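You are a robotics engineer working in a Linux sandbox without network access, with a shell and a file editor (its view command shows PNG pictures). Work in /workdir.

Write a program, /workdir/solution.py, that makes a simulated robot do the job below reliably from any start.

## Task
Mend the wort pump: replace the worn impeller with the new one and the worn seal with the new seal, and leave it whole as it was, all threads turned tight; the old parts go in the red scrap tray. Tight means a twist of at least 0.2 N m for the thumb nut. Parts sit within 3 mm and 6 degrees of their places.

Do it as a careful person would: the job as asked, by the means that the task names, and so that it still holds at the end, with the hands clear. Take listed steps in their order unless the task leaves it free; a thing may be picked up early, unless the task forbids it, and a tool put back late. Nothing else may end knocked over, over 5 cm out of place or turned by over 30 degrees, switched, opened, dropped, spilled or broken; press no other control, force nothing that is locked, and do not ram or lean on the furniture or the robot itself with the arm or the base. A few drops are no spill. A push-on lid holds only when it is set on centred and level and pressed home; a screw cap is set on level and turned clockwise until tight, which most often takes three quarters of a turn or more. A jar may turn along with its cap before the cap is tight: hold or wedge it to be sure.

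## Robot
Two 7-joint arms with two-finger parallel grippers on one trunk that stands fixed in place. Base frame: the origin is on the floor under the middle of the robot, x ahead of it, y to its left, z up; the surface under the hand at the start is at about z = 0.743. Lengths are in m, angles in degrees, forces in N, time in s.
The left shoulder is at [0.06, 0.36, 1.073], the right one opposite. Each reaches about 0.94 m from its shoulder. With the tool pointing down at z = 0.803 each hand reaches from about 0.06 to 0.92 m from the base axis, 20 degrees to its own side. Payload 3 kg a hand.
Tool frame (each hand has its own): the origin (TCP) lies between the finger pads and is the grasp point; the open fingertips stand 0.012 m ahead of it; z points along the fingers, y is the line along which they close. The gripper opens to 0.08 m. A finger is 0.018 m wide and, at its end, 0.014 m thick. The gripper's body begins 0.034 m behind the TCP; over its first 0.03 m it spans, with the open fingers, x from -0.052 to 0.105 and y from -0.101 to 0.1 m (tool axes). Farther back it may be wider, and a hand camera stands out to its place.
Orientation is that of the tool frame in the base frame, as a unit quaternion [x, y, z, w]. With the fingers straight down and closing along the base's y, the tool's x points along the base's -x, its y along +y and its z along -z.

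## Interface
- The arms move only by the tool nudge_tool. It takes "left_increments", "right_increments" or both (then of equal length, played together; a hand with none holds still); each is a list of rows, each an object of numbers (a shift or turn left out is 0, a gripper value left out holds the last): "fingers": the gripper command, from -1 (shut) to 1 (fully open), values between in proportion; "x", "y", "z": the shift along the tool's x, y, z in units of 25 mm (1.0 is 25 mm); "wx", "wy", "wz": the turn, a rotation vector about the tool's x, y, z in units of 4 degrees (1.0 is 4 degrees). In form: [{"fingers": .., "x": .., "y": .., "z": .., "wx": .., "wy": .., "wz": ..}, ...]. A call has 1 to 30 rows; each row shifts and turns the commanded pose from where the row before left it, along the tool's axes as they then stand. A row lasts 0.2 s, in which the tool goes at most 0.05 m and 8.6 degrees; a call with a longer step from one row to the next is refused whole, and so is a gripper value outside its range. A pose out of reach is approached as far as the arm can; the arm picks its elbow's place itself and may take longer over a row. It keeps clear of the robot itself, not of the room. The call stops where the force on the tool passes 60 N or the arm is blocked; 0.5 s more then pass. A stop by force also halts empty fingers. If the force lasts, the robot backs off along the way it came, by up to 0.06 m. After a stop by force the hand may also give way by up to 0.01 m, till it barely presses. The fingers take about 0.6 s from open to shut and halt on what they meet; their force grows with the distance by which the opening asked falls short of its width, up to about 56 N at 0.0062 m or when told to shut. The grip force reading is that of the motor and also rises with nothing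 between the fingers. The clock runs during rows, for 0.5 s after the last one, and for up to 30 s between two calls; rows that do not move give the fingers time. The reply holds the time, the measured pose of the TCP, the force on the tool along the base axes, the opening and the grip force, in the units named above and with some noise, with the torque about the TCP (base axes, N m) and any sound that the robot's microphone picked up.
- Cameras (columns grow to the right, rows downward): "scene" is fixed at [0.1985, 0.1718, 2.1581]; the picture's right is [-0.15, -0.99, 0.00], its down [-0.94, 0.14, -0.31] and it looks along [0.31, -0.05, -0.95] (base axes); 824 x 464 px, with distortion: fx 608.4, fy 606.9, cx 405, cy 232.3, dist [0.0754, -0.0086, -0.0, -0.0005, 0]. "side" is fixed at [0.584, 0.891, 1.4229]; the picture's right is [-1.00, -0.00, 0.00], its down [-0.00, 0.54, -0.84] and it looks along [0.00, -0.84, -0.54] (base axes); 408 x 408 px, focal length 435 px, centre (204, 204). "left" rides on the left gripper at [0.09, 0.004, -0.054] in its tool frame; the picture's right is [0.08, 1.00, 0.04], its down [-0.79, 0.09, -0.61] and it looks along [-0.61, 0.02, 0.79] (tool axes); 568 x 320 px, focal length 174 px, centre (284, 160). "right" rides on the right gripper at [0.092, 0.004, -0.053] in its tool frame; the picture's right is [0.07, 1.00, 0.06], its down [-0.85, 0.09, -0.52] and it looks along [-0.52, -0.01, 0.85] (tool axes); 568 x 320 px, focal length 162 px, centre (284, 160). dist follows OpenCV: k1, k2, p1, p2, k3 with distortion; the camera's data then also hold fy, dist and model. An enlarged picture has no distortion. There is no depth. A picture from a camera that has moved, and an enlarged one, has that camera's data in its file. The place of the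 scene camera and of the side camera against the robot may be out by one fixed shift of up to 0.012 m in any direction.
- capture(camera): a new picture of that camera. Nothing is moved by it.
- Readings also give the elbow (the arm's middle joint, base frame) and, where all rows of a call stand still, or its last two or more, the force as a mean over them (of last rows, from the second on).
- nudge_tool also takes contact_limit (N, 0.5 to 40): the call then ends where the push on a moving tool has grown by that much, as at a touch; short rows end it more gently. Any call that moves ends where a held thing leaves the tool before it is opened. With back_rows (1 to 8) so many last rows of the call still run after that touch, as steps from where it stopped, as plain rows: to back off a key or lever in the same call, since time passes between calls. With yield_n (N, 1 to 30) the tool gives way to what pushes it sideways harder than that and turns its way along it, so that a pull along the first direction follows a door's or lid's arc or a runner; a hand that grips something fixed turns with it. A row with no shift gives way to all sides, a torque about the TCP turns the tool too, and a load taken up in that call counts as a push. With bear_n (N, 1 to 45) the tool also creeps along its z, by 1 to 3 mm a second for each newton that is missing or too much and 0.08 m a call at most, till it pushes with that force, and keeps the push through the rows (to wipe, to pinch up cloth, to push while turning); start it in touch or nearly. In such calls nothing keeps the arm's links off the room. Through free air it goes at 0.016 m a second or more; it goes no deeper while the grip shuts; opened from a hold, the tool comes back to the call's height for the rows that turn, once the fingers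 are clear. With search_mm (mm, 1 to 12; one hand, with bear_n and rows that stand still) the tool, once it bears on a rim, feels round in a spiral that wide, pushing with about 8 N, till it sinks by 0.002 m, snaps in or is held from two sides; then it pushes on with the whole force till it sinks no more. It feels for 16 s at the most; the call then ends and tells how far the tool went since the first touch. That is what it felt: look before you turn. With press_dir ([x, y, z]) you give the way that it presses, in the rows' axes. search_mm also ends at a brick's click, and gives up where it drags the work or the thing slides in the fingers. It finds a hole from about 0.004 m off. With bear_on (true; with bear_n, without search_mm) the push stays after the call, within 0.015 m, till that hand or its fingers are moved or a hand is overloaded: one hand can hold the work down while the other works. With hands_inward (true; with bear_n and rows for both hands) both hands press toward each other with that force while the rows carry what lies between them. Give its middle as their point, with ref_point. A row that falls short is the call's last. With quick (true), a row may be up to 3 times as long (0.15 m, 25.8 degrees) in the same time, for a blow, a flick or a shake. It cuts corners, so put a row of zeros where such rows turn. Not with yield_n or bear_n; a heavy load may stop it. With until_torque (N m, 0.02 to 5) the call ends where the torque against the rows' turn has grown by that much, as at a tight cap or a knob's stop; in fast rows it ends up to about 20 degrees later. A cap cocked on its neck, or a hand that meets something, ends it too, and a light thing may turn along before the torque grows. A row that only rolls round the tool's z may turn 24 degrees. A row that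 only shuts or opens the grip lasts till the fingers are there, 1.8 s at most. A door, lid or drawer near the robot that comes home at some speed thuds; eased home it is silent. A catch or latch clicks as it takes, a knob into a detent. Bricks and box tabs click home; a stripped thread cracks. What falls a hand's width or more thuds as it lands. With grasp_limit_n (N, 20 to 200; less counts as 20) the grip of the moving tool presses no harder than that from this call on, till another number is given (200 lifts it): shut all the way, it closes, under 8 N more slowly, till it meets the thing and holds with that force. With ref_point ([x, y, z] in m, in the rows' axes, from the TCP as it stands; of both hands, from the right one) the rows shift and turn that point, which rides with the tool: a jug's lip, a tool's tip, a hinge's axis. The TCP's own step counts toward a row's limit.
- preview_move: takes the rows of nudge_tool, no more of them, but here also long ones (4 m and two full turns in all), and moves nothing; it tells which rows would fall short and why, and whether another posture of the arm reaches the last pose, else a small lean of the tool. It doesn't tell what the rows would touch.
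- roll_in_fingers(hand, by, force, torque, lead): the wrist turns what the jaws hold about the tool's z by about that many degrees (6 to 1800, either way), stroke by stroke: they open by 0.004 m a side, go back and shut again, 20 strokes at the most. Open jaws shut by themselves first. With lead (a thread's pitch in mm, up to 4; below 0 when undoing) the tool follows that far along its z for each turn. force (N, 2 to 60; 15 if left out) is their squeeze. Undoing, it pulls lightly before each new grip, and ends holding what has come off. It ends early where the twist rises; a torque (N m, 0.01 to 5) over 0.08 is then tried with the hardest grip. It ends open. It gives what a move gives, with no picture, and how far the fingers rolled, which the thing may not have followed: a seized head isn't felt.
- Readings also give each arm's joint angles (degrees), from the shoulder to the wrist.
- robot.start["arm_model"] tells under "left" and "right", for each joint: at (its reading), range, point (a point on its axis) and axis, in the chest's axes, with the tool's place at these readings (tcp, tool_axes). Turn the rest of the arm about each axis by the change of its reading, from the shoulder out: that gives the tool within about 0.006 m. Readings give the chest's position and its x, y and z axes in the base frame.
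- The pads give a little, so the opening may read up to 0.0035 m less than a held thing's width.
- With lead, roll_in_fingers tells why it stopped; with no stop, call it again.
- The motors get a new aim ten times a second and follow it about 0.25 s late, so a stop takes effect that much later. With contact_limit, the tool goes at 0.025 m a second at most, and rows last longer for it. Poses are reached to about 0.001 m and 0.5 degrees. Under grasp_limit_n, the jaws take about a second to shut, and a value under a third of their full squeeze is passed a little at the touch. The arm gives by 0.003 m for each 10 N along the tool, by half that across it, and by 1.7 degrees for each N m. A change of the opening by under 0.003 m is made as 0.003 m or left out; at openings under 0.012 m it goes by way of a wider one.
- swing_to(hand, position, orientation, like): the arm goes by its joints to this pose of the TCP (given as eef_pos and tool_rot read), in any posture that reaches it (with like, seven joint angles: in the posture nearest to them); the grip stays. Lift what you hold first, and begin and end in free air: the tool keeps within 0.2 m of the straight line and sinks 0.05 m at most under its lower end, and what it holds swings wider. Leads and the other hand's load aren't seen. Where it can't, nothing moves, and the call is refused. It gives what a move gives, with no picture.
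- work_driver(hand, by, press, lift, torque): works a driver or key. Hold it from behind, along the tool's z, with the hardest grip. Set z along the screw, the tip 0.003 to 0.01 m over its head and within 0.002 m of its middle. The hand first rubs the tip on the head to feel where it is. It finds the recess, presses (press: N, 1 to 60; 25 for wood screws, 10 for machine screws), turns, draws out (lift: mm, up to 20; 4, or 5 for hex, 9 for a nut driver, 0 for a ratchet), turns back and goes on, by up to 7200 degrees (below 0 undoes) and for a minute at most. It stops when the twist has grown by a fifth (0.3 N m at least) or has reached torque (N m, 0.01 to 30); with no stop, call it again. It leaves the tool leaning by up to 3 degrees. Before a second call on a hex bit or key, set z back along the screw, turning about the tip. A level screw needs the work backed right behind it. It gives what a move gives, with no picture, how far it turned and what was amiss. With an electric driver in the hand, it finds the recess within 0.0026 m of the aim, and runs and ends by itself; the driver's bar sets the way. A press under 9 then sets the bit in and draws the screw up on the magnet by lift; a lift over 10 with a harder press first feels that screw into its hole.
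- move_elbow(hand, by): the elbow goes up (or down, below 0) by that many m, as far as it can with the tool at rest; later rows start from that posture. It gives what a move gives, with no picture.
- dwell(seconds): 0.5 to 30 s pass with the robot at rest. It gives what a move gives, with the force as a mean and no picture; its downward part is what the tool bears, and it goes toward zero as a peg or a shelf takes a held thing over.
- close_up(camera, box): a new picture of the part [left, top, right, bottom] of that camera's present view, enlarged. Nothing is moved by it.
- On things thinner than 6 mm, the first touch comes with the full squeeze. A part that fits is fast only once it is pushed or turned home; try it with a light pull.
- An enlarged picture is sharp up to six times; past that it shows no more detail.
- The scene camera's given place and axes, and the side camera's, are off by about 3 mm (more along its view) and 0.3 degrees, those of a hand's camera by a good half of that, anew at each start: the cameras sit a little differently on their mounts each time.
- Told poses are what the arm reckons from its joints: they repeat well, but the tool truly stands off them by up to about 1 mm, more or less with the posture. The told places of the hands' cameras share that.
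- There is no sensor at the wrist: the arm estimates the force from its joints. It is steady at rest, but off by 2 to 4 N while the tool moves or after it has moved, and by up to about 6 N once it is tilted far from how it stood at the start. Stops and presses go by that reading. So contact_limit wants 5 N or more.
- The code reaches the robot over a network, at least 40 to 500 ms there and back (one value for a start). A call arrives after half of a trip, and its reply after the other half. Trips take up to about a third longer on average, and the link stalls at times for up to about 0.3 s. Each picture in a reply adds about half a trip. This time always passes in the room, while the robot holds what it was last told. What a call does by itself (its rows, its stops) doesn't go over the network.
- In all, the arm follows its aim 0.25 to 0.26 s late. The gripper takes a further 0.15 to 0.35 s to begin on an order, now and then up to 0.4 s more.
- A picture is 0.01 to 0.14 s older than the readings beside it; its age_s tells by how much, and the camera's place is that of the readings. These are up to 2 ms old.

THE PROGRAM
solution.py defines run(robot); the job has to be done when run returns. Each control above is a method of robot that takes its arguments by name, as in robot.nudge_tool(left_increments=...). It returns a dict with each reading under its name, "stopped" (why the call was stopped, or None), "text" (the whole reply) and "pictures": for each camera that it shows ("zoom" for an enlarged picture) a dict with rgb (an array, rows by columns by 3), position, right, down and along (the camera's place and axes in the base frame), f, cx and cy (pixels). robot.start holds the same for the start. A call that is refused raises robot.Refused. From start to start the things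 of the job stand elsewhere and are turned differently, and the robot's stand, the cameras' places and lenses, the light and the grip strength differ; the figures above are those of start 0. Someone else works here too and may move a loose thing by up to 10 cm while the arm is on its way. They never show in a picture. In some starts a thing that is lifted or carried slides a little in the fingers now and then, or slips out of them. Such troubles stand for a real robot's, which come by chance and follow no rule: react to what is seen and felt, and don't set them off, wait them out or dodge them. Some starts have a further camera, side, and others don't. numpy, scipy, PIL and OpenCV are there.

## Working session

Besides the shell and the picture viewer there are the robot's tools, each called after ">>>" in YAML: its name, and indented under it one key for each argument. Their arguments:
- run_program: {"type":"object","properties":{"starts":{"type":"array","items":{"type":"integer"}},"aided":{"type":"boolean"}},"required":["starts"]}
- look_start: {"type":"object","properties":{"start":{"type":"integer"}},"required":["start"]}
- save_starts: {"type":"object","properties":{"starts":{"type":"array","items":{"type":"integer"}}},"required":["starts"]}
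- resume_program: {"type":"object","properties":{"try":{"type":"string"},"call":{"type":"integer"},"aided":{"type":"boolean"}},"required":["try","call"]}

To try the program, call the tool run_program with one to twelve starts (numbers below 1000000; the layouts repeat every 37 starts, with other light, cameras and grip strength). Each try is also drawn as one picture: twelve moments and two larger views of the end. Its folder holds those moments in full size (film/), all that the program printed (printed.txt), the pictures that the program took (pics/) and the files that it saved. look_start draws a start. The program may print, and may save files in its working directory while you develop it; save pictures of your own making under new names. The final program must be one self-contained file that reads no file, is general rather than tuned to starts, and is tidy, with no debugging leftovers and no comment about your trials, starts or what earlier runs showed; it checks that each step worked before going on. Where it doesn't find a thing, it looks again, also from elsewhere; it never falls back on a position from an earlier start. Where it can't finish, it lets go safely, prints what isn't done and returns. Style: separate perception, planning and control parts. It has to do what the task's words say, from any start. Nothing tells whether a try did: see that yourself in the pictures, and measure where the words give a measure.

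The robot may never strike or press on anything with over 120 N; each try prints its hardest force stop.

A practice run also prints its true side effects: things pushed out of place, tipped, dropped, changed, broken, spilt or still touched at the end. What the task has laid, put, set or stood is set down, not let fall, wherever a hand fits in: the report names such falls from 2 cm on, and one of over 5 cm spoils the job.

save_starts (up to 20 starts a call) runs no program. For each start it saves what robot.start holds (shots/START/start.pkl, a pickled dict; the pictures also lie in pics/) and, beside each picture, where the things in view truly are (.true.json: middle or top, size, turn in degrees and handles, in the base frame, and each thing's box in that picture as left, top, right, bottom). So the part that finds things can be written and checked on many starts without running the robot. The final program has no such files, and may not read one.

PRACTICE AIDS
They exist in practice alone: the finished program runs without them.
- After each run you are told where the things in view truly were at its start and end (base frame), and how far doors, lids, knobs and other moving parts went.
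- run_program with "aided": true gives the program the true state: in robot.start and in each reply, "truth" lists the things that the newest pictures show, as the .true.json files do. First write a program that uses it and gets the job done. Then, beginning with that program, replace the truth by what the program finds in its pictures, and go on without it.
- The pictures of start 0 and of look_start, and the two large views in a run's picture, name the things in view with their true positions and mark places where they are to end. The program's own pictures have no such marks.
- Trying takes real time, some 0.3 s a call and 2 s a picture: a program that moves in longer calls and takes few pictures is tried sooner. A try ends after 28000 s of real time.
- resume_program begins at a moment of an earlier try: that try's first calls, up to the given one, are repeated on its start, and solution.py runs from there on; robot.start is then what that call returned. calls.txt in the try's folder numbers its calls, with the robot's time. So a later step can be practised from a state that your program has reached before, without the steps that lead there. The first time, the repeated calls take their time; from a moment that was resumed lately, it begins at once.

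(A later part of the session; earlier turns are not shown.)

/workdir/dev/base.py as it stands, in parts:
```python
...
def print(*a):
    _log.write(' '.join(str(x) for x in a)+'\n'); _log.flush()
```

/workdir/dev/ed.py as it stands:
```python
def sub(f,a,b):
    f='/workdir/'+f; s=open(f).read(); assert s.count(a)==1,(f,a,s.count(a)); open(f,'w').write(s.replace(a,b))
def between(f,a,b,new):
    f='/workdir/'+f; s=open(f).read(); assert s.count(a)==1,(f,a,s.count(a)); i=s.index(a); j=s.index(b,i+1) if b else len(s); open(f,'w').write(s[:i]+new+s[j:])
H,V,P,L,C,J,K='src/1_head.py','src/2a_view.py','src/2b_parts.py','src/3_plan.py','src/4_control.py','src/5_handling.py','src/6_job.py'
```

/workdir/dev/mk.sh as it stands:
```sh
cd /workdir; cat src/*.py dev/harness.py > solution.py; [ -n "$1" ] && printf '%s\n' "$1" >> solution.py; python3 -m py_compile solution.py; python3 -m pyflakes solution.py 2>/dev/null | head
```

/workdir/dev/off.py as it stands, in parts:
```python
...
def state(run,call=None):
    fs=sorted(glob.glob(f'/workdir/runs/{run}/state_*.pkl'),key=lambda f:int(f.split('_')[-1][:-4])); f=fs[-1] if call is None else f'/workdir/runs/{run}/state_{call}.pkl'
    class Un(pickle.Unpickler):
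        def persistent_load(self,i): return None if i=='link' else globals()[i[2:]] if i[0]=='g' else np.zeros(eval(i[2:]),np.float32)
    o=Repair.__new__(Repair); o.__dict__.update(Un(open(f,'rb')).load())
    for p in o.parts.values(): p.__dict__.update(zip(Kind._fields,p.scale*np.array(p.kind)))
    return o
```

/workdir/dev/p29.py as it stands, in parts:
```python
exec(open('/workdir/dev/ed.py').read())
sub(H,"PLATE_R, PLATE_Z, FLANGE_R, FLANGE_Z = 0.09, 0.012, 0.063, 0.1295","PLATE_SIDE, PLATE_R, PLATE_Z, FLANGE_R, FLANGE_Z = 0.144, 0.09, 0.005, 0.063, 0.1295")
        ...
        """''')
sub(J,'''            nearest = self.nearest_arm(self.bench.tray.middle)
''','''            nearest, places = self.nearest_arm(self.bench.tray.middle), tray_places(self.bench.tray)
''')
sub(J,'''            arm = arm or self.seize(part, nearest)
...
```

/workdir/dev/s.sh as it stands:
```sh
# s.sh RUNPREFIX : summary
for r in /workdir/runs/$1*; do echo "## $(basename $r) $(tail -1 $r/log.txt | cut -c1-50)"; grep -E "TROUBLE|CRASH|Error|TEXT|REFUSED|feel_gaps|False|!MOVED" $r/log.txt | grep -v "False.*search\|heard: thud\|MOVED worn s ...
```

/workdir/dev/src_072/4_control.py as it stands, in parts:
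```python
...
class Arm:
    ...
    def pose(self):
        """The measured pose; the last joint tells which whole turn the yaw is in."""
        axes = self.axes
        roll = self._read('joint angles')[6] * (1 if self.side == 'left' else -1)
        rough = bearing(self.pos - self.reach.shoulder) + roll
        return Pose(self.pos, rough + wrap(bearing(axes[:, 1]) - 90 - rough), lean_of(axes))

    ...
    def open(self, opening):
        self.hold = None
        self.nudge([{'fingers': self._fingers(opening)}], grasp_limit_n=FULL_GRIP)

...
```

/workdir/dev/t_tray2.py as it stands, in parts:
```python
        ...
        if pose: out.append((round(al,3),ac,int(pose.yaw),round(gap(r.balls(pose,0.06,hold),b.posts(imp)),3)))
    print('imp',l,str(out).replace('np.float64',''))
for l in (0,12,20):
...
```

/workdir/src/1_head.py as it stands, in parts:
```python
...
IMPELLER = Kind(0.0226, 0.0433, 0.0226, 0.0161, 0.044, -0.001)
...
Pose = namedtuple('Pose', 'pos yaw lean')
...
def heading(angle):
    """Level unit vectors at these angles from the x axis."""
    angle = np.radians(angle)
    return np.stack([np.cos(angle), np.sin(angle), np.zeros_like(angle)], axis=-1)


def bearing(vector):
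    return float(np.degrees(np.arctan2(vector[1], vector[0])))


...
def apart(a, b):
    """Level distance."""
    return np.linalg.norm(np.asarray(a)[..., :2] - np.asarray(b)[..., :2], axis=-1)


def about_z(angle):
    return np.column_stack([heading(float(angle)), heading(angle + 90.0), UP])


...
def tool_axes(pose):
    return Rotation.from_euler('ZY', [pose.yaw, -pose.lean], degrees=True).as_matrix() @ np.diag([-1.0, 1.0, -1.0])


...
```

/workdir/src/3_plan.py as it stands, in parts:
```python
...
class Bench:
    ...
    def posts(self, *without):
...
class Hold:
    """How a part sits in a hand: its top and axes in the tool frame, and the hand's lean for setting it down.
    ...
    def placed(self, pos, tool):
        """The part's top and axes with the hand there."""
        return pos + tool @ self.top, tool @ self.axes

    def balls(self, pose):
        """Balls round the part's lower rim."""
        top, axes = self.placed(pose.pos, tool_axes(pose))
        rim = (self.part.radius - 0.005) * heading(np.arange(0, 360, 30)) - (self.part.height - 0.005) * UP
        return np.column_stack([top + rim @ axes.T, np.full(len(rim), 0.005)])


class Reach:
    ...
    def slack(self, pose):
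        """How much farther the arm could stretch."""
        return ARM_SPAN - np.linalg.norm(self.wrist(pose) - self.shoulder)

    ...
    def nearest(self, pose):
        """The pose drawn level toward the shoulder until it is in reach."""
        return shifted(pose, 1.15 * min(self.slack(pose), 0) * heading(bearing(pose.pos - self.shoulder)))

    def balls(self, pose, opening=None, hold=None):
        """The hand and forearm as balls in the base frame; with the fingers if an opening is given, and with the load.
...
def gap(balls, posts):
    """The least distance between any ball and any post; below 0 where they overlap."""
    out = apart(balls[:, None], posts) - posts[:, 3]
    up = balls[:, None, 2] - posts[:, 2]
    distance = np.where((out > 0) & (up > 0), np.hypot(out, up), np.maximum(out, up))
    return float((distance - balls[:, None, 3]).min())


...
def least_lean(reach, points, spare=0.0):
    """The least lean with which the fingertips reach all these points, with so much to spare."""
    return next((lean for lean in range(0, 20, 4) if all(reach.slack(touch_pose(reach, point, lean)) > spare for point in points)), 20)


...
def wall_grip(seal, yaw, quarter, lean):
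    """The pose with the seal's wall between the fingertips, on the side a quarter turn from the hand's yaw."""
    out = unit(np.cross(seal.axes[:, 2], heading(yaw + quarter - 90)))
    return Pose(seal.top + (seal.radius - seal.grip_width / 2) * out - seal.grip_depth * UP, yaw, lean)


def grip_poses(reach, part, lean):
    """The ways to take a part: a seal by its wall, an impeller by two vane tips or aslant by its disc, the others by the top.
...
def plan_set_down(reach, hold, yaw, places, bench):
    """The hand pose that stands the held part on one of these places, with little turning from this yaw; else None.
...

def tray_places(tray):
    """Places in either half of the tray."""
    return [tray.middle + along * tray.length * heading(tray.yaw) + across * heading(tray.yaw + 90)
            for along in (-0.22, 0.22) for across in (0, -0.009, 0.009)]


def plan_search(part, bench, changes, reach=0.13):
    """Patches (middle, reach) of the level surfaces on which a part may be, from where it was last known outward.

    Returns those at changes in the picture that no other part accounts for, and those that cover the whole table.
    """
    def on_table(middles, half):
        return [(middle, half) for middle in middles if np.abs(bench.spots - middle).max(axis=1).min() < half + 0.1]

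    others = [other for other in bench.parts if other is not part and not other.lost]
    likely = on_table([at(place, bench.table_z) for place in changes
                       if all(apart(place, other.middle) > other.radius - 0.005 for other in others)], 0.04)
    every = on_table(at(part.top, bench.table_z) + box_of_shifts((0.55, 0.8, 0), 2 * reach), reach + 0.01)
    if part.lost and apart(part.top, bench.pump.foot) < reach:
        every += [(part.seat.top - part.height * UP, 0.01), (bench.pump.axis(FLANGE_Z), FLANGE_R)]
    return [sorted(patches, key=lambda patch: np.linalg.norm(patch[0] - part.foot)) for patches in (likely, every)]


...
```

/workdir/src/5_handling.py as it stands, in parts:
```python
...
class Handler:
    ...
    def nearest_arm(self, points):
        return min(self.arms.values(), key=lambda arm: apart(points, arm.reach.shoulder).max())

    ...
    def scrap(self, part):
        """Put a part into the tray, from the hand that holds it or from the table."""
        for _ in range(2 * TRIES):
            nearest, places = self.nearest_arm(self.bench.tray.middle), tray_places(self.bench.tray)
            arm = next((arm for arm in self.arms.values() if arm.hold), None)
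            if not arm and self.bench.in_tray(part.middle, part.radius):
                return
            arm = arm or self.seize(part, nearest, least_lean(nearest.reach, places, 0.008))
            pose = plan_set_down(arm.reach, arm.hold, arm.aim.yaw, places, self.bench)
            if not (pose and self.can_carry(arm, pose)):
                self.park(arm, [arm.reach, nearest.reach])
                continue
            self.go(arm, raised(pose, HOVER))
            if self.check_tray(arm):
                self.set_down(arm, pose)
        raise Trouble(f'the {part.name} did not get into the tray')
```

View /workdir/runs/074_start45/film/06_608s.png

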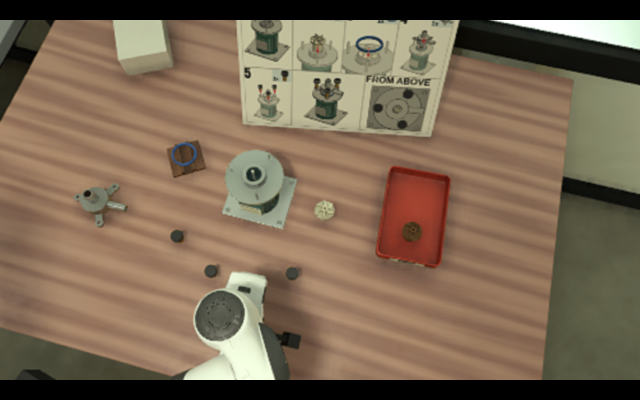

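```bash
cd /workdir && cat > dev/p30.py <<'E'
exec(open('/workdir/dev/ed.py').read())
between(L,'def tray_places(tray):','def plan_search','''def tray_places(reach, part, tray):
    """Places in the near half of the tray and in the far half.

    If the arm has to stretch for the far half, all are drawn nearer, and that half is the impeller's, which is held higher up.
    """
    away = heading(tray.yaw) * np.copysign(1, heading(tray.yaw) @ (tray.middle - reach.shoulder))
    draw = np.clip(-reach.slack(Pose(tray.middle + 0.22 * tray.length * away, 0.0, 0.0)), 0, 0.018)
    return [tray.middle + (along * tray.length - draw) * away + across * heading(tray.yaw + 90)
            for along in ((0.22,) if draw and part.kind is IMPELLER else (-0.22, 0.22)) for across in (0, -0.009, 0.009)]


''')
sub(J,'''            nearest, places = self.nearest_arm(self.bench.tray.middle), tray_places(self.bench.tray)
''','''            nearest = self.nearest_arm(self.bench.tray.middle)
            places = tray_places(nearest.reach, part, self.bench.tray)
''')
sub(J,'least_lean(nearest.reach, places, 0.008))','least_lean(nearest.reach, places[:1], 0.008))')
E
python3 dev/p30.py && cat > dev/t_tray3.py <<'E'
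exec(open('/workdir/dev/off.py').read())
import copy
seen=set()
for run in sorted(glob.glob('/workdir/runs/0[4-7]*'))[::-1]:
    s=int(run.split('start')[1])%37
    if s in seen: continue
    try:
        o=state(os.path.basename(run)); h=o.hands; b=o.bench; p=o.parts['worn seal']; imp=o.parts['worn impeller']
    except Exception as e: continue
    seen.add(s); t=b.tray; r=h.nearest_arm(t.middle).reach
    p.axes=np.eye(3); imp.axes=np.eye(3); p.top=p.seat.top; imp.fitted=False; imp.top=np.array([0.5,-0.3,b.table_z+imp.height])
    pl=tray_places(r,imp,t); l=least_lean(r,pl[:1],0.008)
    g=grip_poses(r,imp,l)[3]; hold=Hold(imp,g.pos,tool_axes(g)); pose=plan_set_down(r,hold,30,pl,b)
    if not pose: print(s,'no imp'); continue
    imp.top=hold.placed(pose.pos,tool_axes(pose))[0]; g1=gap(r.balls(pose,0.06,hold),b.posts(imp))
    pl2=tray_places(r,p,t); l2=least_lean(r,pl2[:1],0.008); res=[]
    for q in (-90,90):
        g=wall_grip(p,105,q,l2); hold=Hold(p,g.pos,tool_axes(g)); pose2=plan_set_down(r,hold,30,pl2,b)
        res.append(pose2 and round(gap(r.balls(pose2,0.02,hold),b.posts(p)),3))
    print(s,r.side,round(float(apart(t.middle,r.shoulder)),2),len(pl),l,round(g1,3),round(r.slack(pose),3),l2,res)
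E
python3 dev/t_tray3.py | sort -k3 -n | tail -12
```

```text
6 right 0.7 6 0 0.012 0.056 0 [0.009, 0.011]
7 left 0.7 6 0 0.013 0.1 0 [0.006, 0.01]
32 right 0.71 6 0 0.017 0.042 0 [0.014, 0.013]
11 right 0.72 6 0 0.012 0.048 0 [0.011, 0.01]
29 right 0.72 6 0 0.016 0.097 0 [0.016, 0.016]
34 right 0.72 6 0 0.017 0.113 0 [0.014, 0.013]
27 right 0.73 6 0 0.015 0.093 0 [0.016, 0.014]
15 right 0.75 6 0 0.015 0.092 0 [0.015, 0.012]
2 right 0.75 3 8 0.014 0.023 0 [0.012, 0.014]
35 right 0.75 3 8 0.021 0.028 0 [0.011, 0.012]
30 right 0.79 3 12 0.019 0.021 0 [None, None]
8 right 0.81 3 20 0.015 0.013 0 [0.006, 0.006]Traceback (most recent call last):
  File "/workdir/dev/t_tray3.py", line 11, in <module>
    p.axes=np.eye(3); imp.axes=np.eye(3); p.top=p.seat.top; imp.fitted=False; imp.top=np.array([0.5,-0.3,b.table_z+imp.height])
                                                ^^^^^^
AttributeError: 'Part' object has no attribute 'seat'
```

```bash
cd /workdir && cat > dev/t_tray4.py <<'E'
exec(open('/workdir/dev/off.py').read())
seen=set()
for run in sorted(glob.glob('/workdir/runs/0[4-7]*'))[::-1]:
    s=int(run.split('start')[1])%37
    if s in seen or s not in (2,35,30,8): continue
    try:
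        o=state(os.path.basename(run)); h=o.hands; b=o.bench; p=o.parts['worn seal']; imp=o.parts['worn impeller']; p.seat
    except Exception as e: continue
    seen.add(s); t=b.tray; r=h.nearest_arm(t.middle).reach
    print(run,t, bearing(t.middle-r.shoulder))
    p.axes=np.eye(3); imp.axes=np.eye(3); p.top=p.seat.top; imp.fitted=False; imp.top=np.array([0.5,-0.3,b.table_z+imp.height])
    pl=tray_places(r,imp,t); l=least_lean(r,pl[:1],0.008)
    g=grip_poses(r,imp,l)[3]; hold=Hold(imp,g.pos,tool_axes(g)); pose=plan_set_down(r,hold,30,pl,b)
    imp.top=hold.placed(pose.pos,tool_axes(pose))[0]
    print('imp at',(imp.top-t.middle)@about_z(t.yaw), 'seal', (tray_places(r,p,t)[0]-t.middle)@about_z(t.yaw), p.radius)
    g=wall_grip(p,105,90,0); hold=Hold(p,g.pos,tool_axes(g)); out=[]
    for al in np.arange(-0.065,0.066,0.005):
        pose=plan_set_down(r,hold,30,[t.middle+about_z(t.yaw)@[al,0,0]],b)
        if pose: out.append((round(al,3),int(pose.yaw),round(gap(r.balls(pose,0.02,hold),b.posts(p)),3)))
    print(str(out).replace('np.float64',''))
E
python3 dev/t_tray4.py
```

```text
/workdir/runs/074_start45 Tray(middle=array([ 0.8163, -0.0605,  0.7404]), yaw=16.858407974243164, length=0.2064562439918518, width=0.1350274384021759) 21.605717563357466
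imp at [ 0.0274 -0.      0.0407] seal [-0.0634  0.      0.    ] 0.028177842565597685
[((-0.06), -45, 0.009), ((-0.055), -30, 0.013), ((-0.05), -30, 0.014), ((-0.045), -30, 0.013), ((-0.04), 60, 0.009), ((-0.035), 60, 0.011), ((-0.03), 60, 0.008)]
/workdir/runs/073_start35 Tray(middle=array([ 0.7312, -0.019 ,  0.7362]), yaw=13.736268043518066, length=0.20755556225776672, width=0.1345711350440979) 26.93423519556823
imp at [0.0376 0.     0.046 ] seal [-0.0537 -0.      0.    ] 0.03183673469387754
[((-0.06), -45, 0.006), ((-0.055), -30, 0.01), ((-0.05), -30, 0.01), ((-0.045), -30, 0.01), ((-0.04), -30, 0.01), ((-0.035), 60, 0.009), ((-0.03), 60, 0.007), ((-0.025), 60, 0.005)]
/workdir/runs/060_start2 Tray(middle=array([ 0.7883, -0.1717,  0.7433]), yaw=24.443960189819336, length=0.18645963072776794, width=0.12587885558605194) 14.501413364986824
imp at [0.0387 0.     0.0402] seal [-0.0433 -0.      0.    ] 0.027871720116618096
[((-0.05), -30, 0.009), ((-0.045), -30, 0.013), ((-0.04), -30, 0.011), ((-0.035), -30, 0.01), ((-0.03), 75, 0.005), ((-0.025), 75, 0.009), ((-0.02), 75, 0.007), ((-0.015), 75, 0.005)]
/workdir/runs/058_start30 Tray(middle=array([ 0.7825, -0.0314,  0.7483]), yaw=174.5596694946289, length=0.18032687902450562, width=0.13496075570583344) 24.441867503867098
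imp at [-0.0217 -0.      0.0402] seal [0.0577 0.     0.    ] 0.027886297376093296
[((0.035), 30, 0.007), ((0.04), -45, 0.01), ((0.045), -45, 0.009), ((0.05), -45, 0.006)]
```

```bash
cd /workdir && cat > dev/p31.py <<'E'
exec(open('/workdir/dev/ed.py').read())
between(L,'def tray_places(','def plan_search','''def tray_places(reach, part, tray):
    """Places in the near half of the tray and in the far half.

    If the arm has to stretch for the far ones, they are drawn nearer and kept for the impeller, which is held higher up.
    """
    away = heading(tray.yaw) * np.copysign(1, heading(tray.yaw) @ (tray.middle - reach.shoulder))
    near, far = (tray.middle + along * tray.length * away for along in (-0.22, 0.22))
    draw = np.clip(-reach.slack(Pose(far, 0.0, 0.0)), 0, 0.018)
    halves = [far - draw * away] if draw and part.kind is IMPELLER else [near, far - draw * away]
    return [half + across * heading(tray.yaw + 90) for half in halves for across in (0, -0.009, 0.009)]


''')
E
python3 dev/p31.py && sed -i "s/imp=o.parts\['worn impeller'\]$/imp=o.parts['worn impeller']; p.seat/" dev/t_tray3.py && python3 dev/t_tray3.py | sort -k3 -n | awk '{printf "%s | ", $0}'; sh dev/mk.sh
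```

```text
14 right 0.51 6 0 0.019 0.247 0 [0.015, 0.014] | 36 right 0.51 6 0 0.015 0.246 0 [0.012, 0.013] | 16 right 0.54 6 0 0.017 0.215 0 [0.017, 0.015] | 13 right 0.57 6 0 0.014 0.185 0 [0.009, 0.011] | 17 right 0.59 6 0 0.012 0.162 0 [0.01, 0.01] | 28 right 0.59 6 0 0.018 0.199 0 [0.016, 0.016] | 4 right 0.59 6 0 0.011 0.164 0 [0.014, 0.011] | 12 right 0.6 6 0 0.013 0.229 0 [0.013, 0.016] | 26 right 0.61 6 0 0.017 0.139 0 [0.013, 0.013] | 31 right 0.62 6 0 0.018 0.137 0 [0.014, 0.014] | 1 right 0.63 6 0 0.015 0.124 0 [0.017, 0.017] | 10 right 0.64 6 0 0.011 0.117 0 [0.011, 0.01] | 23 right 0.65 6 0 0.013 0.102 0 [0.012, 0.013] | 33 right 0.67 6 0 0.017 0.153 0 [0.014, 0.014] | 24 right 0.68 6 0 0.011 0.152 0 [0.015, 0.015] | 25 right 0.68 6 0 0.017 0.164 0 [0.012, 0.011] | 3 right 0.69 6 0 0.017 0.068 0 [0.013, 0.012] | 9 right 0.69 6 0 0.016 0.065 0 [0.017, 0.016] | 5 right 0.7 6 0 0.019 0.147 0 [0.015, 0.015] | 6 right 0.7 6 0 0.012 0.056 0 [0.009, 0.011] | 7 left 0.7 6 0 0.013 0.1 0 [0.006, 0.01] | 32 right 0.71 6 0 0.017 0.042 0 [0.014, 0.013] | 11 right 0.72 6 0 0.012 0.048 0 [0.011, 0.01] | 29 right 0.72 6 0 0.016 0.097 0 [0.016, 0.016] | 34 right 0.72 6 0 0.017 0.113 0 [0.014, 0.013] | 27 right 0.73 6 0 0.015 0.093 0 [0.016, 0.014] | 15 right 0.75 6 0 0.015 0.092 0 [0.015, 0.012] | 2 right 0.75 3 8 0.014 0.023 0 [0.012, 0.014] | 35 right 0.75 3 8 0.021 0.028 0 [0.012, 0.011] | 30 right 0.79 3 12 0.019 0.021 0 [0.011, 0.01] | 8 right 0.81 3 20 0.015 0.013 0 [0.013, 0.012] | 
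```

>>> run_program:
  starts: [45,67,39,72,50,55,56,57,58,59,60,62]
  aided: true

```text
start 45: the program ran to its end; ended at 2837 s after 1337 calls; force stops 0; side effects: none; picture: runs/075_start45/film.png
truly, at the start (base frame, m): new impeller middle [0.73, 0.115, 0.756], turned 72.0 degrees; new seal middle [0.702, 0.464, 0.754], turned 45.0 degrees; pump cover middle [0.701, 0.257, 0.898], turned -77.0 degrees; thumb nut middle [0.747, 0.252, 0.894], turned -77.0 degrees; thumb nut middle [0.688, 0.31, 0.895], turned 10.0 degrees; thumb nut middle [0.661, 0.233, 0.894], turned -77.0 degrees; scrap tray top [0.814, -0.061, 0.74], turned -74.0 degrees; seal rest middle [0.699, 0.46, 0.744], turned -44.0 degrees
truly, at the end (base frame, m): new impeller middle [0.699, 0.262, 0.864], turned -27.0 degrees; new seal middle [0.699, 0.263, 0.865], turned 24.0 degrees; pump cover middle [0.701, 0.257, 0.898], turned -77.0 degrees; thumb nut middle [0.583, 0.373, 0.747], turned 104.0 degrees; thumb nut middle [0.688, 0.31, 0.895], turned -163.0 degrees; thumb nut middle [0.5, 0.259, 0.755], turned 118.0 degrees; worn impeller middle [0.847, -0.051, 0.761], turned -140.0 degrees; worn seal middle [0.77, -0.08, 0.743], turned -102.0 degrees; scrap tray top [0.814, -0.062, 0.74], turned -73.0 degrees
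Setback: the nut 2 could not be gripped.
Setback: cap reached.
Not done: put nut 2 on, put nut 3 on, tighten the nuts, draw the hands back.

start 67: the program ran to its end; ended at 1720 s after 930 calls; force stops 0; side effects: none; picture: runs/075_start67/film.png
truly, at the start (base frame, m): new impeller middle [0.796, 0.492, 0.766], turned -165.0 degrees; new seal middle [0.655, 0.624, 0.764], turned -3.0 degrees; pump cover middle [0.679, 0.337, 0.906], turned -80.0 degrees; thumb nut middle [0.724, 0.33, 0.901], turned -80.0 degrees; thumb nut middle [0.67, 0.389, 0.901], turned -80.0 degrees; thumb nut middle [0.638, 0.315, 0.901], turned -80.0 degrees; worn impeller middle [0.678, 0.342, 0.871], turned -80.0 degrees; scrap tray top [0.782, -0.033, 0.749], turned -95.0 degrees
truly, at the end (base frame, m): new impeller middle [0.678, 0.342, 0.871], turned -143.0 degrees; new seal middle [0.678, 0.342, 0.872], turned -35.0 degrees; pump cover middle [0.678, 0.337, 0.906], turned -80.0 degrees; thumb nut middle [0.724, 0.33, 0.901], turned 43.0 degrees; thumb nut middle [0.67, 0.389, 0.901], turned -157.0 degrees; thumb nut middle [0.638, 0.315, 0.901], turned 44.0 degrees; worn impeller middle [0.805, -0.041, 0.77], turned -120.0 degrees; worn seal middle [0.743, -0.029, 0.752], turned -120.0 degrees; scrap tray top [0.781, -0.034, 0.749], turned -95.0 degrees
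Setback: the nut 1 slipped out of the fingers.
The pump is mended.

start 39: the program ran to its end; ended at 1790 s after 892 calls; force stops 0; side effects: none; picture: runs/075_start39/film.png
truly, at the start (base frame, m): new impeller middle [0.587, 0.449, 0.759], turned -157.0 degrees; new seal middle [0.721, 0.415, 0.757], turned -4.0 degrees; pump cover middle [0.674, 0.24, 0.899], turned -84.0 degrees; thumb nut middle [0.718, 0.23, 0.895], turned -84.0 degrees; thumb nut middle [0.668, 0.293, 0.895], turned -84.0 degrees; thumb nut middle [0.632, 0.221, 0.895], turned -84.0 degrees; worn impeller middle [0.673, 0.246, 0.865], turned -84.0 degrees; scrap tray top [0.787, -0.171, 0.743], turned -66.0 degrees; red scrap tray middle [0.787, -0.171, 0.755], turned -66.0 degrees
truly, at the end (base frame, m): new impeller middle [0.673, 0.246, 0.865], turned -153.0 degrees; new seal middle [0.673, 0.246, 0.866], turned 34.0 degrees; pump cover middle [0.673, 0.241, 0.899], turned -84.0 degrees; thumb nut middle [0.718, 0.23, 0.895], turned 112.0 degrees; thumb nut middle [0.668, 0.293, 0.895], turned 75.0 degrees; thumb nut middle [0.632, 0.221, 0.895], turned 114.0 degrees; worn impeller middle [0.823, -0.155, 0.763], turned -130.0 degrees; worn seal middle [0.753, -0.195, 0.746], turned -175.0 degrees; scrap tray top [0.787, -0.171, 0.743], turned -66.0 degrees
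The pump is mended.

start 72: the program ran to its end; ended at 1549 s after 907 calls; force stops 0; side effects: none; picture: runs/075_start72/film.png
truly, at the start (base frame, m): new impeller middle [0.639, 0.376, 0.755], turned -79.0 degrees; new seal middle [0.616, 0.493, 0.752], turned -143.0 degrees; pump cover middle [0.693, 0.252, 0.916], turned -77.0 degrees; thumb nut middle [0.745, 0.246, 0.913], turned -111.0 degrees; thumb nut middle [0.68, 0.311, 0.911], turned -77.0 degrees; thumb nut middle [0.648, 0.224, 0.911], turned 78.0 degrees; scrap tray top [0.73, -0.018, 0.736], turned -76.0 degrees; red scrap tray middle [0.73, -0.018, 0.748], turned -76.0 degrees; seal rest middle [0.619, 0.497, 0.741], turned -54.0 degrees
truly, at the end (base frame, m): new impeller middle [0.692, 0.258, 0.876], turned -19.0 degrees; new seal middle [0.692, 0.258, 0.877], turned -157.0 degrees; pump cover middle [0.693, 0.252, 0.916], turned -77.0 degrees; thumb nut middle [0.745, 0.246, 0.911], turned 86.0 degrees; thumb nut middle [0.68, 0.311, 0.911], turned -86.0 degrees; thumb nut middle [0.648, 0.224, 0.911], turned 151.0 degrees; worn impeller middle [0.764, 0.0, 0.759], turned -92.0 degrees; worn seal middle [0.685, -0.02, 0.739], turned 20.0 degrees; scrap tray top [0.731, -0.018, 0.736], turned -76.0 degrees
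The pump is mended.

start 50: the program ran to its end; ended at 1500 s after 802 calls; force stops 0; side effects: none; picture: runs/075_start50/film.png
truly, at the start (base frame, m): new impeller middle [0.446, 0.072, 0.755], turned 152.0 degrees; new seal middle [0.813, 0.231, 0.751], turned 0.0 degrees; pump cover middle [0.624, 0.06, 0.912], turned -89.0 degrees; thumb nut middle [0.673, 0.044, 0.908], turned 48.0 degrees; thumb nut middle [0.623, 0.12, 0.908], turned -89.0 degrees; thumb nut middle [0.576, 0.042, 0.908], turned 140.0 degrees; scrap tray top [0.625, -0.291, 0.737], turned -95.0 degrees; red scrap tray middle [0.625, -0.291, 0.749], turned -95.0 degrees
truly, at the end (base frame, m): new impeller middle [0.624, 0.066, 0.874], turned 90.0 degrees; new seal middle [0.624, 0.066, 0.875], turned -43.0 degrees; pump cover middle [0.624, 0.06, 0.912], turned -89.0 degrees; thumb nut middle [0.673, 0.044, 0.908], turned -44.0 degrees; thumb nut middle [0.623, 0.12, 0.908], turned 173.0 degrees; thumb nut middle [0.576, 0.042, 0.908], turned 95.0 degrees; worn impeller middle [0.667, -0.293, 0.76], turned -80.0 degrees; worn seal middle [0.584, -0.295, 0.74], turned 142.0 degrees; scrap tray top [0.625, -0.291, 0.737], turned -95.0 degrees
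Setback: the worn impeller slipped out of the fingers.
The pump is mended.

start 55: the program ran to its end; ended at 1097 s after 666 calls; force stops 0; side effects: none; picture: runs/075_start55/film.png
truly, at the start (base frame, m): new impeller middle [0.473, 0.46, 0.761], turned 36.0 degrees; new seal middle [0.675, 0.437, 0.76], turned 55.0 degrees; pump cover middle [0.638, 0.206, 0.9], turned -84.0 degrees; thumb nut middle [0.682, 0.196, 0.897], turned 8.0 degrees; thumb nut middle [0.632, 0.259, 0.896], turned 90.0 degrees; thumb nut middle [0.596, 0.187, 0.896], turned 54.0 degrees; scrap tray top [0.609, -0.077, 0.746], turned -82.0 degrees; red scrap tray middle [0.609, -0.077, 0.757], turned -82.0 degrees
truly, at the end (base frame, m): new impeller middle [0.473, 0.46, 0.761], turned 36.0 degrees; new seal middle [0.675, 0.437, 0.76], turned 55.0 degrees; pump cover middle [0.336, 0.029, 0.772], turned -84.0 degrees; thumb nut middle [0.471, 0.11, 0.76], turned 173.0 degrees; thumb nut middle [0.5, 0.35, 0.76], turned -150.0 degrees; thumb nut middle [0.44, 0.215, 0.76], turned 159.0 degrees; worn impeller middle [0.653, -0.07, 0.766], turned -69.0 degrees; worn seal middle [0.649, 0.195, 0.874], turned -75.0 degrees; scrap tray top [0.609, -0.077, 0.746], turned -82.0 degrees
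Setback: the worn seal does not come off.
Setback: the worn seal does not come off.
Setback: the worn seal does not come off.
Setback: the worn seal does not come off.
Setback: the worn seal does not come off.
Not done: scrap the worn seal, fit the new impeller, fit the new seal, put the cover on, put nut 1 on, put nut 2 on, put nut 3 on, tighten the nuts, draw the hands back.

start 56: the program ran to its end; ended at 1431 s after 751 calls; force stops 0; side effects: none; picture: runs/075_start56/film.png
truly, at the start (base frame, m): new impeller middle [0.794, 0.213, 0.77], turned -162.0 degrees; new seal middle [0.744, 0.339, 0.769], turned 159.0 degrees; pump cover middle [0.711, 0.116, 0.91], turned -80.0 degrees; thumb nut middle [0.756, 0.109, 0.907], turned -20.0 degrees; thumb nut middle [0.701, 0.168, 0.906], turned 93.0 degrees; thumb nut middle [0.67, 0.094, 0.907], turned -73.0 degrees; worn seal middle [0.71, 0.121, 0.877], turned -80.0 degrees; scrap tray top [0.671, -0.216, 0.754], turned -87.0 degrees
truly, at the end (base frame, m): new impeller middle [0.71, 0.121, 0.876], turned -142.0 degrees; new seal middle [0.71, 0.121, 0.877], turned 138.0 degrees; pump cover middle [0.711, 0.116, 0.91], turned -80.0 degrees; thumb nut middle [0.756, 0.109, 0.906], turned 129.0 degrees; thumb nut middle [0.701, 0.168, 0.906], turned 159.0 degrees; thumb nut middle [0.67, 0.094, 0.906], turned 80.0 degrees; worn impeller middle [0.628, -0.218, 0.774], turned 162.0 degrees; worn seal middle [0.712, -0.213, 0.756], turned 0.0 degrees; scrap tray top [0.673, -0.215, 0.754], turned -86.0 degrees
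The pump is mended.

start 57: the program ran to its end; ended at 1389 s after 789 calls; force stops 1, the hardest at 60 N; side effects: none; picture: runs/075_start57/film.png
truly, at the start (base frame, m): new impeller middle [0.471, 0.184, 0.76], turned 102.0 degrees; new seal middle [0.725, 0.382, 0.758], turned 27.0 degrees; pump cover middle [0.659, 0.159, 0.901], turned -90.0 degrees; thumb nut middle [0.703, 0.144, 0.898], turned -70.0 degrees; thumb nut middle [0.659, 0.213, 0.897], turned -90.0 degrees; thumb nut middle [0.615, 0.144, 0.897], turned -90.0 degrees; worn seal middle [0.659, 0.164, 0.868], turned -90.0 degrees; scrap tray top [0.711, -0.147, 0.744], turned -130.0 degrees; seal rest middle [0.72, 0.382, 0.748], turned -84.0 degrees; red scrap tray middle [0.711, -0.147, 0.755], turned -130.0 degrees
truly, at the end (base frame, m): new impeller middle [0.659, 0.164, 0.867], turned 148.0 degrees; new seal middle [0.659, 0.164, 0.868], turned 52.0 degrees; pump cover middle [0.659, 0.158, 0.901], turned -90.0 degrees; thumb nut middle [0.703, 0.144, 0.897], turned 118.0 degrees; thumb nut middle [0.659, 0.213, 0.897], turned 19.0 degrees; thumb nut middle [0.615, 0.144, 0.897], turned 35.0 degrees; worn impeller middle [0.674, -0.116, 0.764], turned -119.0 degrees; worn seal middle [0.751, -0.167, 0.746], turned -84.0 degrees; scrap tray top [0.71, -0.147, 0.744], turned -130.0 degrees
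The pump is mended.

start 58: the program ran to its end; ended at 1450 s after 657 calls; force stops 0; side effects: none; picture: runs/075_start58/film.png
truly, at the start (base frame, m): new impeller middle [0.903, 0.298, 0.755], turned 14.0 degrees; new seal middle [0.651, 0.441, 0.753], turned 41.0 degrees; pump cover middle [0.676, 0.183, 0.896], turned -87.0 degrees; thumb nut middle [0.72, 0.17, 0.893], turned -136.0 degrees; thumb nut middle [0.673, 0.236, 0.893], turned 98.0 degrees; thumb nut middle [0.633, 0.166, 0.892], turned 133.0 degrees; scrap tray top [0.659, -0.255, 0.739], turned -63.0 degrees; seal rest middle [0.651, 0.441, 0.743], turned -47.0 degrees
truly, at the end (base frame, m): new impeller middle [0.676, 0.188, 0.861], turned 93.0 degrees; new seal middle [0.676, 0.189, 0.858], turned 3.0 degrees; pump cover middle [0.455, 0.493, 0.766], turned -87.0 degrees; thumb nut middle [0.576, 0.019, 0.754], turned 119.0 degrees; thumb nut middle [0.5, 0.275, 0.754], turned -75.0 degrees; thumb nut middle [0.486, 0.14, 0.754], turned -121.0 degrees; worn impeller middle [0.62, -0.269, 0.759], turned -116.0 degrees; worn seal middle [0.691, -0.234, 0.741], turned -127.0 degrees; scrap tray top [0.659, -0.255, 0.739], turned -63.0 degrees
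Setback: the cover slipped out of the fingers.
Setback: the cover does not find its way in.
Setback: the cover does not find its way in.
Setback: the cover does not find its way in.
Setback: the cover does not find its way in.
Not done: put the cover on, put nut 1 on, put nut 2 on, put nut 3 on, tighten the nuts, draw the hands back.

start 59: the program ran to its end; ended at 1467 s after 763 calls; force stops 0; side effects: none; picture: runs/075_start59/film.png
truly, at the start (base frame, m): new impeller middle [0.619, 0.296, 0.757], turned 115.0 degrees; new seal middle [0.714, 0.215, 0.756], turned 1.0 degrees; pump cover middle [0.674, 0.087, 0.899], turned -87.0 degrees; thumb nut middle [0.718, 0.074, 0.896], turned 94.0 degrees; thumb nut middle [0.671, 0.141, 0.896], turned -173.0 degrees; thumb nut middle [0.631, 0.07, 0.894], turned -87.0 degrees; scrap tray top [0.59, -0.181, 0.741], turned -56.0 degrees; red scrap tray middle [0.59, -0.181, 0.751], turned -56.0 degrees
truly, at the end (base frame, m): new impeller middle [0.674, 0.092, 0.864], turned 150.0 degrees; new seal middle [0.674, 0.092, 0.865], turned 3.0 degrees; pump cover middle [0.674, 0.087, 0.899], turned -87.0 degrees; thumb nut middle [0.718, 0.074, 0.895], turned -160.0 degrees; thumb nut middle [0.671, 0.141, 0.895], turned 0.0 degrees; thumb nut middle [0.631, 0.07, 0.895], turned -133.0 degrees; worn impeller middle [0.553, -0.207, 0.761], turned -162.0 degrees; worn seal middle [0.628, -0.153, 0.743], turned -50.0 degrees; scrap tray top [0.59, -0.181, 0.741], turned -56.0 degrees
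The pump is mended.

start 60: the program ran to its end; ended at 1610 s after 769 calls; force stops 0; side effects: none; picture: runs/075_start60/film.png
truly, at the start (base frame, m): new impeller middle [0.706, 0.177, 0.77], turned 100.0 degrees; new seal middle [0.693, 0.303, 0.767], turned -31.0 degrees; pump cover middle [0.72, 0.054, 0.908], turned -92.0 degrees; thumb nut middle [0.762, 0.038, 0.904], turned -92.0 degrees; thumb nut middle [0.722, 0.107, 0.905], turned -60.0 degrees; thumb nut middle [0.677, 0.041, 0.905], turned 74.0 degrees; scrap tray top [0.699, -0.212, 0.753], turned -82.0 degrees; red scrap tray middle [0.699, -0.212, 0.764], turned -82.0 degrees
truly, at the end (base frame, m): new impeller middle [0.72, 0.06, 0.874], turned 141.0 degrees; new seal middle [0.72, 0.059, 0.875], turned -55.0 degrees; pump cover middle [0.72, 0.054, 0.908], turned -92.0 degrees; thumb nut middle [0.762, 0.038, 0.904], turned 77.0 degrees; thumb nut middle [0.722, 0.107, 0.904], turned -170.0 degrees; thumb nut middle [0.677, 0.041, 0.904], turned 51.0 degrees; worn impeller middle [0.738, -0.206, 0.773], turned -137.0 degrees; worn seal middle [0.658, -0.226, 0.756], turned -86.0 degrees; scrap tray top [0.699, -0.212, 0.753], turned -82.0 degrees
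Setback: the cover slipped out of the fingers.
The pump is mended.

start 62: the program ran to its end; ended at 2068 s after 942 calls; force stops 0; side effects: none; picture: runs/075_start62/film.png
truly, at the start (base frame, m): new impeller middle [0.87, 0.382, 0.773], turned 23.0 degrees; new seal middle [0.806, 0.486, 0.769], turned -13.0 degrees; pump cover middle [0.714, 0.26, 0.933], turned -82.0 degrees; thumb nut middle [0.766, 0.251, 0.931], turned -98.0 degrees; thumb nut middle [0.706, 0.321, 0.931], turned -145.0 degrees; thumb nut middle [0.667, 0.237, 0.929], turned -140.0 degrees; scrap tray top [0.703, -0.149, 0.754], turned -68.0 degrees
truly, at the end (base frame, m): 
Setback: the nut 3 slipped out of the fingers.
Setback: the new impeller slipped out of the fingers.
Setback: the new seal does not go home.
Setback: the new seal does not go home.
Setback: the new seal does not go home.
Setback: the new seal does not go home.
Setback: the new seal does not go home.
Not done: fit the new seal, put the cover on, put nut 1 on, put nut 2 on, put nut 3 on, tighten the nuts, draw the hands back.
```

```bash
cd /workdir; N=14 sh dev/s.sh 075; cat dev/l.sh dev/r.sh
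```

```text
## 075_start39  889 1784 ===== draw the hands back
373 grasp False r y105 l0 w19.5 worn seal [0.411 0.211 0.741] tilt 0/0 ERR [-0.2 12.6 0.3] 
662 feel_gaps [1.5 1.4 1.5] 
889 feel_gaps [-0. -0. 0.1] 
## 075_start45 1337 2837 TROUBLE cap reached
473 !MOVED thumb nut [0.531 0.365 0.755] -> [0.578 0.373 0.756] 116.0 118.0 10
474 !MOVED thumb nut [0.578 0.373 0.756] -> [0.592 0.375 0.75] 118.0 100.0 87
474 accept False nut 2 [0.53 0.365 0.756] tilt 0/87 ERR [-61.5 -10.1 5.8] confirm 0.00
475 !MOVED thumb nut [0.592 0.375 0.75] -> [0.583 0.373 0.747] 100.0 104.0 77
734 accept False nut 2 [0.837 -0.05 0.76] tilt 0/0 ERR [149.4 -360.4 -135.2] confirm 0.00
1194 accept False nut 2 [0.583 0.374 0.747] tilt 78/77 ERR [-0.2 1.3 0.5] confirm 0.00
1252 TROUBLE the nut 2 could not be gripped
1257 accept False nut 2 [0.583 0.374 0.747] tilt 78/77 ERR [-0.2 1.2 0.5] confirm 0.00
1337 TROUBLE cap reached
1337 TROUBLE cap reached
## 075_start50  799 1494 ===== draw the hands back
248 !MOVED worn impeller [0.624 0.066 0.955] -> [0.491 0.126 0.761] -89.0 -81.0 20
248 TROUBLE the worn impeller slipped out of the fingers
249 !MOVED worn impeller [0.491 0.126 0.761] -> [0.474 0.128 0.755] -81.0 -80.0 0
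478 !MOVED thumb nut [0.47 -0.072 0.754] -> [0.495 -0.086 0.757] -148.0 -130.0 72
479 !MOVED thumb nut [0.495 -0.086 0.757] -> [0.522 -0.102 0.752] -130.0 -114.0 101
479 accept False nut 2 [0.47 -0.072 0.754] tilt 0/101 ERR [-51.5 30.3 2.] confirm 0.00
480 !MOVED thumb nut [0.522 -0.102 0.752] -> [0.5 -0.09 0.745] -114.0 -127.0 77
649 feel_gaps [0. -0.2 0.2] 
799 feel_gaps [-0.1 -0.1 0.2] 
## 075_start55  660 1088 TROUBLE the worn seal does not come off
360 TROUBLE the worn seal does not come off
435 TROUBLE the worn seal does not come off
510 TROUBLE the worn seal does not come off
585 TROUBLE the worn seal does not come off
660 TROUBLE the worn seal does not come off
## 075_start56  748 1425 ===== draw the hands back
309 grasp False r y60 l0 w19.6 worn seal [0.457 -0.014 0.755] tilt 7/0 ERR [-5.1 -22.1 3.] 
612 feel_gaps [1.1 1. 1.] 
748 feel_gaps [-0.2 0. -0.1] 
## 075_start57  786 1384 ===== draw the hands back
298 TEXT stopped in row 12 (left hand): the force on the tool passed its limit at 60 N (the readings are from 
604 feel_gaps [0.6 0.5 0.7] 
786 feel_gaps [0.3 0.3 -0.] 
## 075_start58  654 1444 accept True  cover [0.455 0.5   0.766] t
345 !MOVED new impeller [0.903 0.298 0.755] -> [0.868 0.348 0.755] 14.0 14.0 0
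346 accept False new impeller [0.902 0.298 0.755] tilt 0/0 ERR [36.4 -54.2 0.4] dy -0.9 confirm 0.00
430 accept False new seal [0.675 0.189 0.868] tilt 4/0 ERR [-0.6 -0.4 10.2] look_on_pump 0.00
439 !MOVED pump cover [0.4548 0.5013 0.766] -> [0.4565 0.5093 0.766] -88.0 -95.0 0
439 TROUBLE the cover slipped out of the fingers
470 accept False cover [0.637 0.471 0.759] tilt 115/0 ERR [180.7 -38.8 -7.2] dy -54.7 confirm 0.00
504 grasp False l y-46 l0 w39.1 cover [0.615 0.471 0.76] tilt 118/0 ERR [158.8 -38.4 -5.8] dy -60.5 
511 grasp False l y-45 l-32 w39.1 cover [0.625 0.461 0.76] tilt 117/0 ERR [168.6 -47.9 -6.] dy -63.5 
577 TROUBLE the cover does not find its way in
600 TROUBLE the cover does not find its way in
623 TROUBLE the cover does not find its way in
644 TROUBLE the cover does not find its way in
## 075_start59  760 1460 ===== draw the hands back
584 feel_gaps [1.6 1.7 1.7] 
760 feel_gaps [0.1 0.3 0.] 
## 075_start60  766 1603 ===== draw the hands back
218 !MOVED pump cover [0.7212 0.0613 0.953] -> [0.4558 -0.1647 0.78] -92.0 -88.0 0
218 TROUBLE the cover slipped out of the fingers
583 feel_gaps [0.8 1. 0.8] 
766 feel_gaps [-0.1 -0. -0.] 
## 075_start62  936 2059 TROUBLE the new seal does not go home
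215 !MOVED thumb nut [0.62 0.081 0.772] -> [0.506 0.2 0.779] 142.0 -37.0 23
215 TROUBLE the nut 3 slipped out of the fingers
216 !MOVED thumb nut [0.506 0.2 0.779] -> [0.446 0.205 0.772] -37.0 -154.0 180
335 TROUBLE the new impeller slipped out of the fingers
520 TROUBLE the new seal does not go home
625 TROUBLE the new seal does not go home
733 TROUBLE the new seal does not go home
837 TROUBLE the new seal does not go home
936 TROUBLE the new seal does not go home
## 075_start67  927 1715 ===== draw the hands back
460 !MOVED thumb nut [0.5 0.26 0.765] -> [0.495 0.261 0.77] -50.0 -43.0 18
460 TROUBLE the nut 1 slipped out of the fingers
461 !MOVED thumb nut [0.495 0.261 0.77] -> [0.431 0.284 0.765] -43.0 -177.0 180
681 feel_gaps [2.3 2.2 2.4] 
927 feel_gaps [-0. 0.2 0.2] 
## 075_start72  904 1545 ===== draw the hands back
428 press_home False z 1.9 
550 !MOVED thumb nut [0.514 0.364 0.754] -> [0.549 0.272 0.751] 84.0 59.0 65
551 !MOVED thumb nut [0.549 0.272 0.751] -> [0.551 0.265 0.745] 59.0 43.0 77
551 accept False nut 2 [0.515 0.364 0.754] tilt 0/77 ERR [-36.5 98.6 9.3] confirm 0.00
552 !MOVED thumb nut [0.551 0.265 0.745] -> [0.554 0.259 0.745] 43.0 43.0 77
581 accept False nut 2 [0.465 0.252 0.754] tilt 0/77 ERR [-1.2 5. 9.3] confirm 0.00
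739 feel_gaps [2.2 2.1 2.2] 
904 feel_gaps [-0. -0.1 0.1] 
# l.sh RUN FROM TO [grep]
awk -v a=$2 -v b=$3 '$1>=a && $1<=b' /workdir/runs/$1/log.txt | grep -E "${4:-.}" | sed 's/  */ /g; s/\[ /[/g; s/ \]/]/g; s/ mv \[0. 0. 0.\]//; s/^ *\([0-9]*\) [0-9]* /\1 /' | cut -c1-${W:-135}
# r.sh RUN FROM TO
awk -v a=$2 -v b=$3 '$1>=a && $1<=b' /workdir/runs/$1/raw.txt | sed 's/ q=\[[^]]*\]//; s/ T=[^ ]*//; s/ n=[0-9]*//; s/ f= / /; s/ \[\]//; s/ wz=-\?0 / /; s/the force on the tool //; s/, / /g' | cut -c1-125
```

```bash
cd /workdir && sh dev/l.sh 075_start45 465 760 | head -90
```

```text
470 wind_down 0.18 nut 1 [0.688 0.31 0.896] tilt 0/0 ERR [0.3 -0.5 0.9] 
470 ===== put nut 2 on
473 !MOVED thumb nut [0.531 0.365 0.755] -> [0.578 0.373 0.756] 116.0 118.0 10
474 !MOVED thumb nut [0.578 0.373 0.756] -> [0.592 0.375 0.75] 118.0 100.0 87
474 accept False nut 2 [0.53 0.365 0.756] tilt 0/87 ERR [-61.5 -10.1 5.8] confirm 0.00
475 !MOVED thumb nut [0.592 0.375 0.75] -> [0.583 0.373 0.747] 100.0 104.0 77
486 accept False nut 2 [0.53 0.365 0.756] tilt 0/77 ERR [-52.5 -8.1 8.8] search 0.00
500 accept False nut 2 [0.53 0.365 0.756] tilt 0/77 ERR [-52.5 -8.1 8.8] search 0.00
527 accept True nut 2 [0.964 0.218 0.756] tilt 180/0 ERR [275.5 -92.3 -139.2] mv [433. -147.2 -38.8] search 0.67
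536 accept False nut 2 [0.964 0.218 0.756] tilt 180/0 ERR [275.5 -92.3 -139.2] search 0.00
547 accept False nut 2 [0.964 0.218 0.756] tilt 180/0 ERR [275.5 -92.3 -139.2] search 0.00
572 accept True nut 2 [0.973 0.237 0.747] tilt 78/0 ERR [285.2 -72.7 -147.5] mv [11.3 0.7 15.3] search 0.68
581 accept False nut 2 [0.973 0.237 0.747] tilt 78/0 ERR [285.2 -72.7 -147.5] search 0.00
592 accept False nut 2 [0.973 0.237 0.747] tilt 78/0 ERR [285.2 -72.7 -147.5] search 0.00
617 accept True nut 2 [1.062 0.437 0.747] tilt 78/0 ERR [373.6 127. -147.5] mv [71.5 207.4 0.] search 0.65
626 accept False nut 2 [1.062 0.437 0.747] tilt 78/0 ERR [373.6 127. -147.5] search 0.00
637 accept False nut 2 [1.062 0.437 0.747] tilt 78/0 ERR [373.6 127. -147.5] search 0.00
658 accept False nut 2 [1.062 0.437 0.747] tilt 78/0 ERR [373.6 127. -147.5] search 0.00
730 accept True nut 2 [0.837 -0.05 0.76] tilt 0/0 ERR [149.4 -360.4 -135.2] mv [-208.9 -476.2 27.5] search 0.67
734 accept False nut 2 [0.837 -0.05 0.76] tilt 0/0 ERR [149.4 -360.4 -135.2] confirm 0.00
746 accept False nut 2 [0.837 -0.05 0.76] tilt 0/0 ERR [149.4 -360.4 -135.2] search 0.00
```

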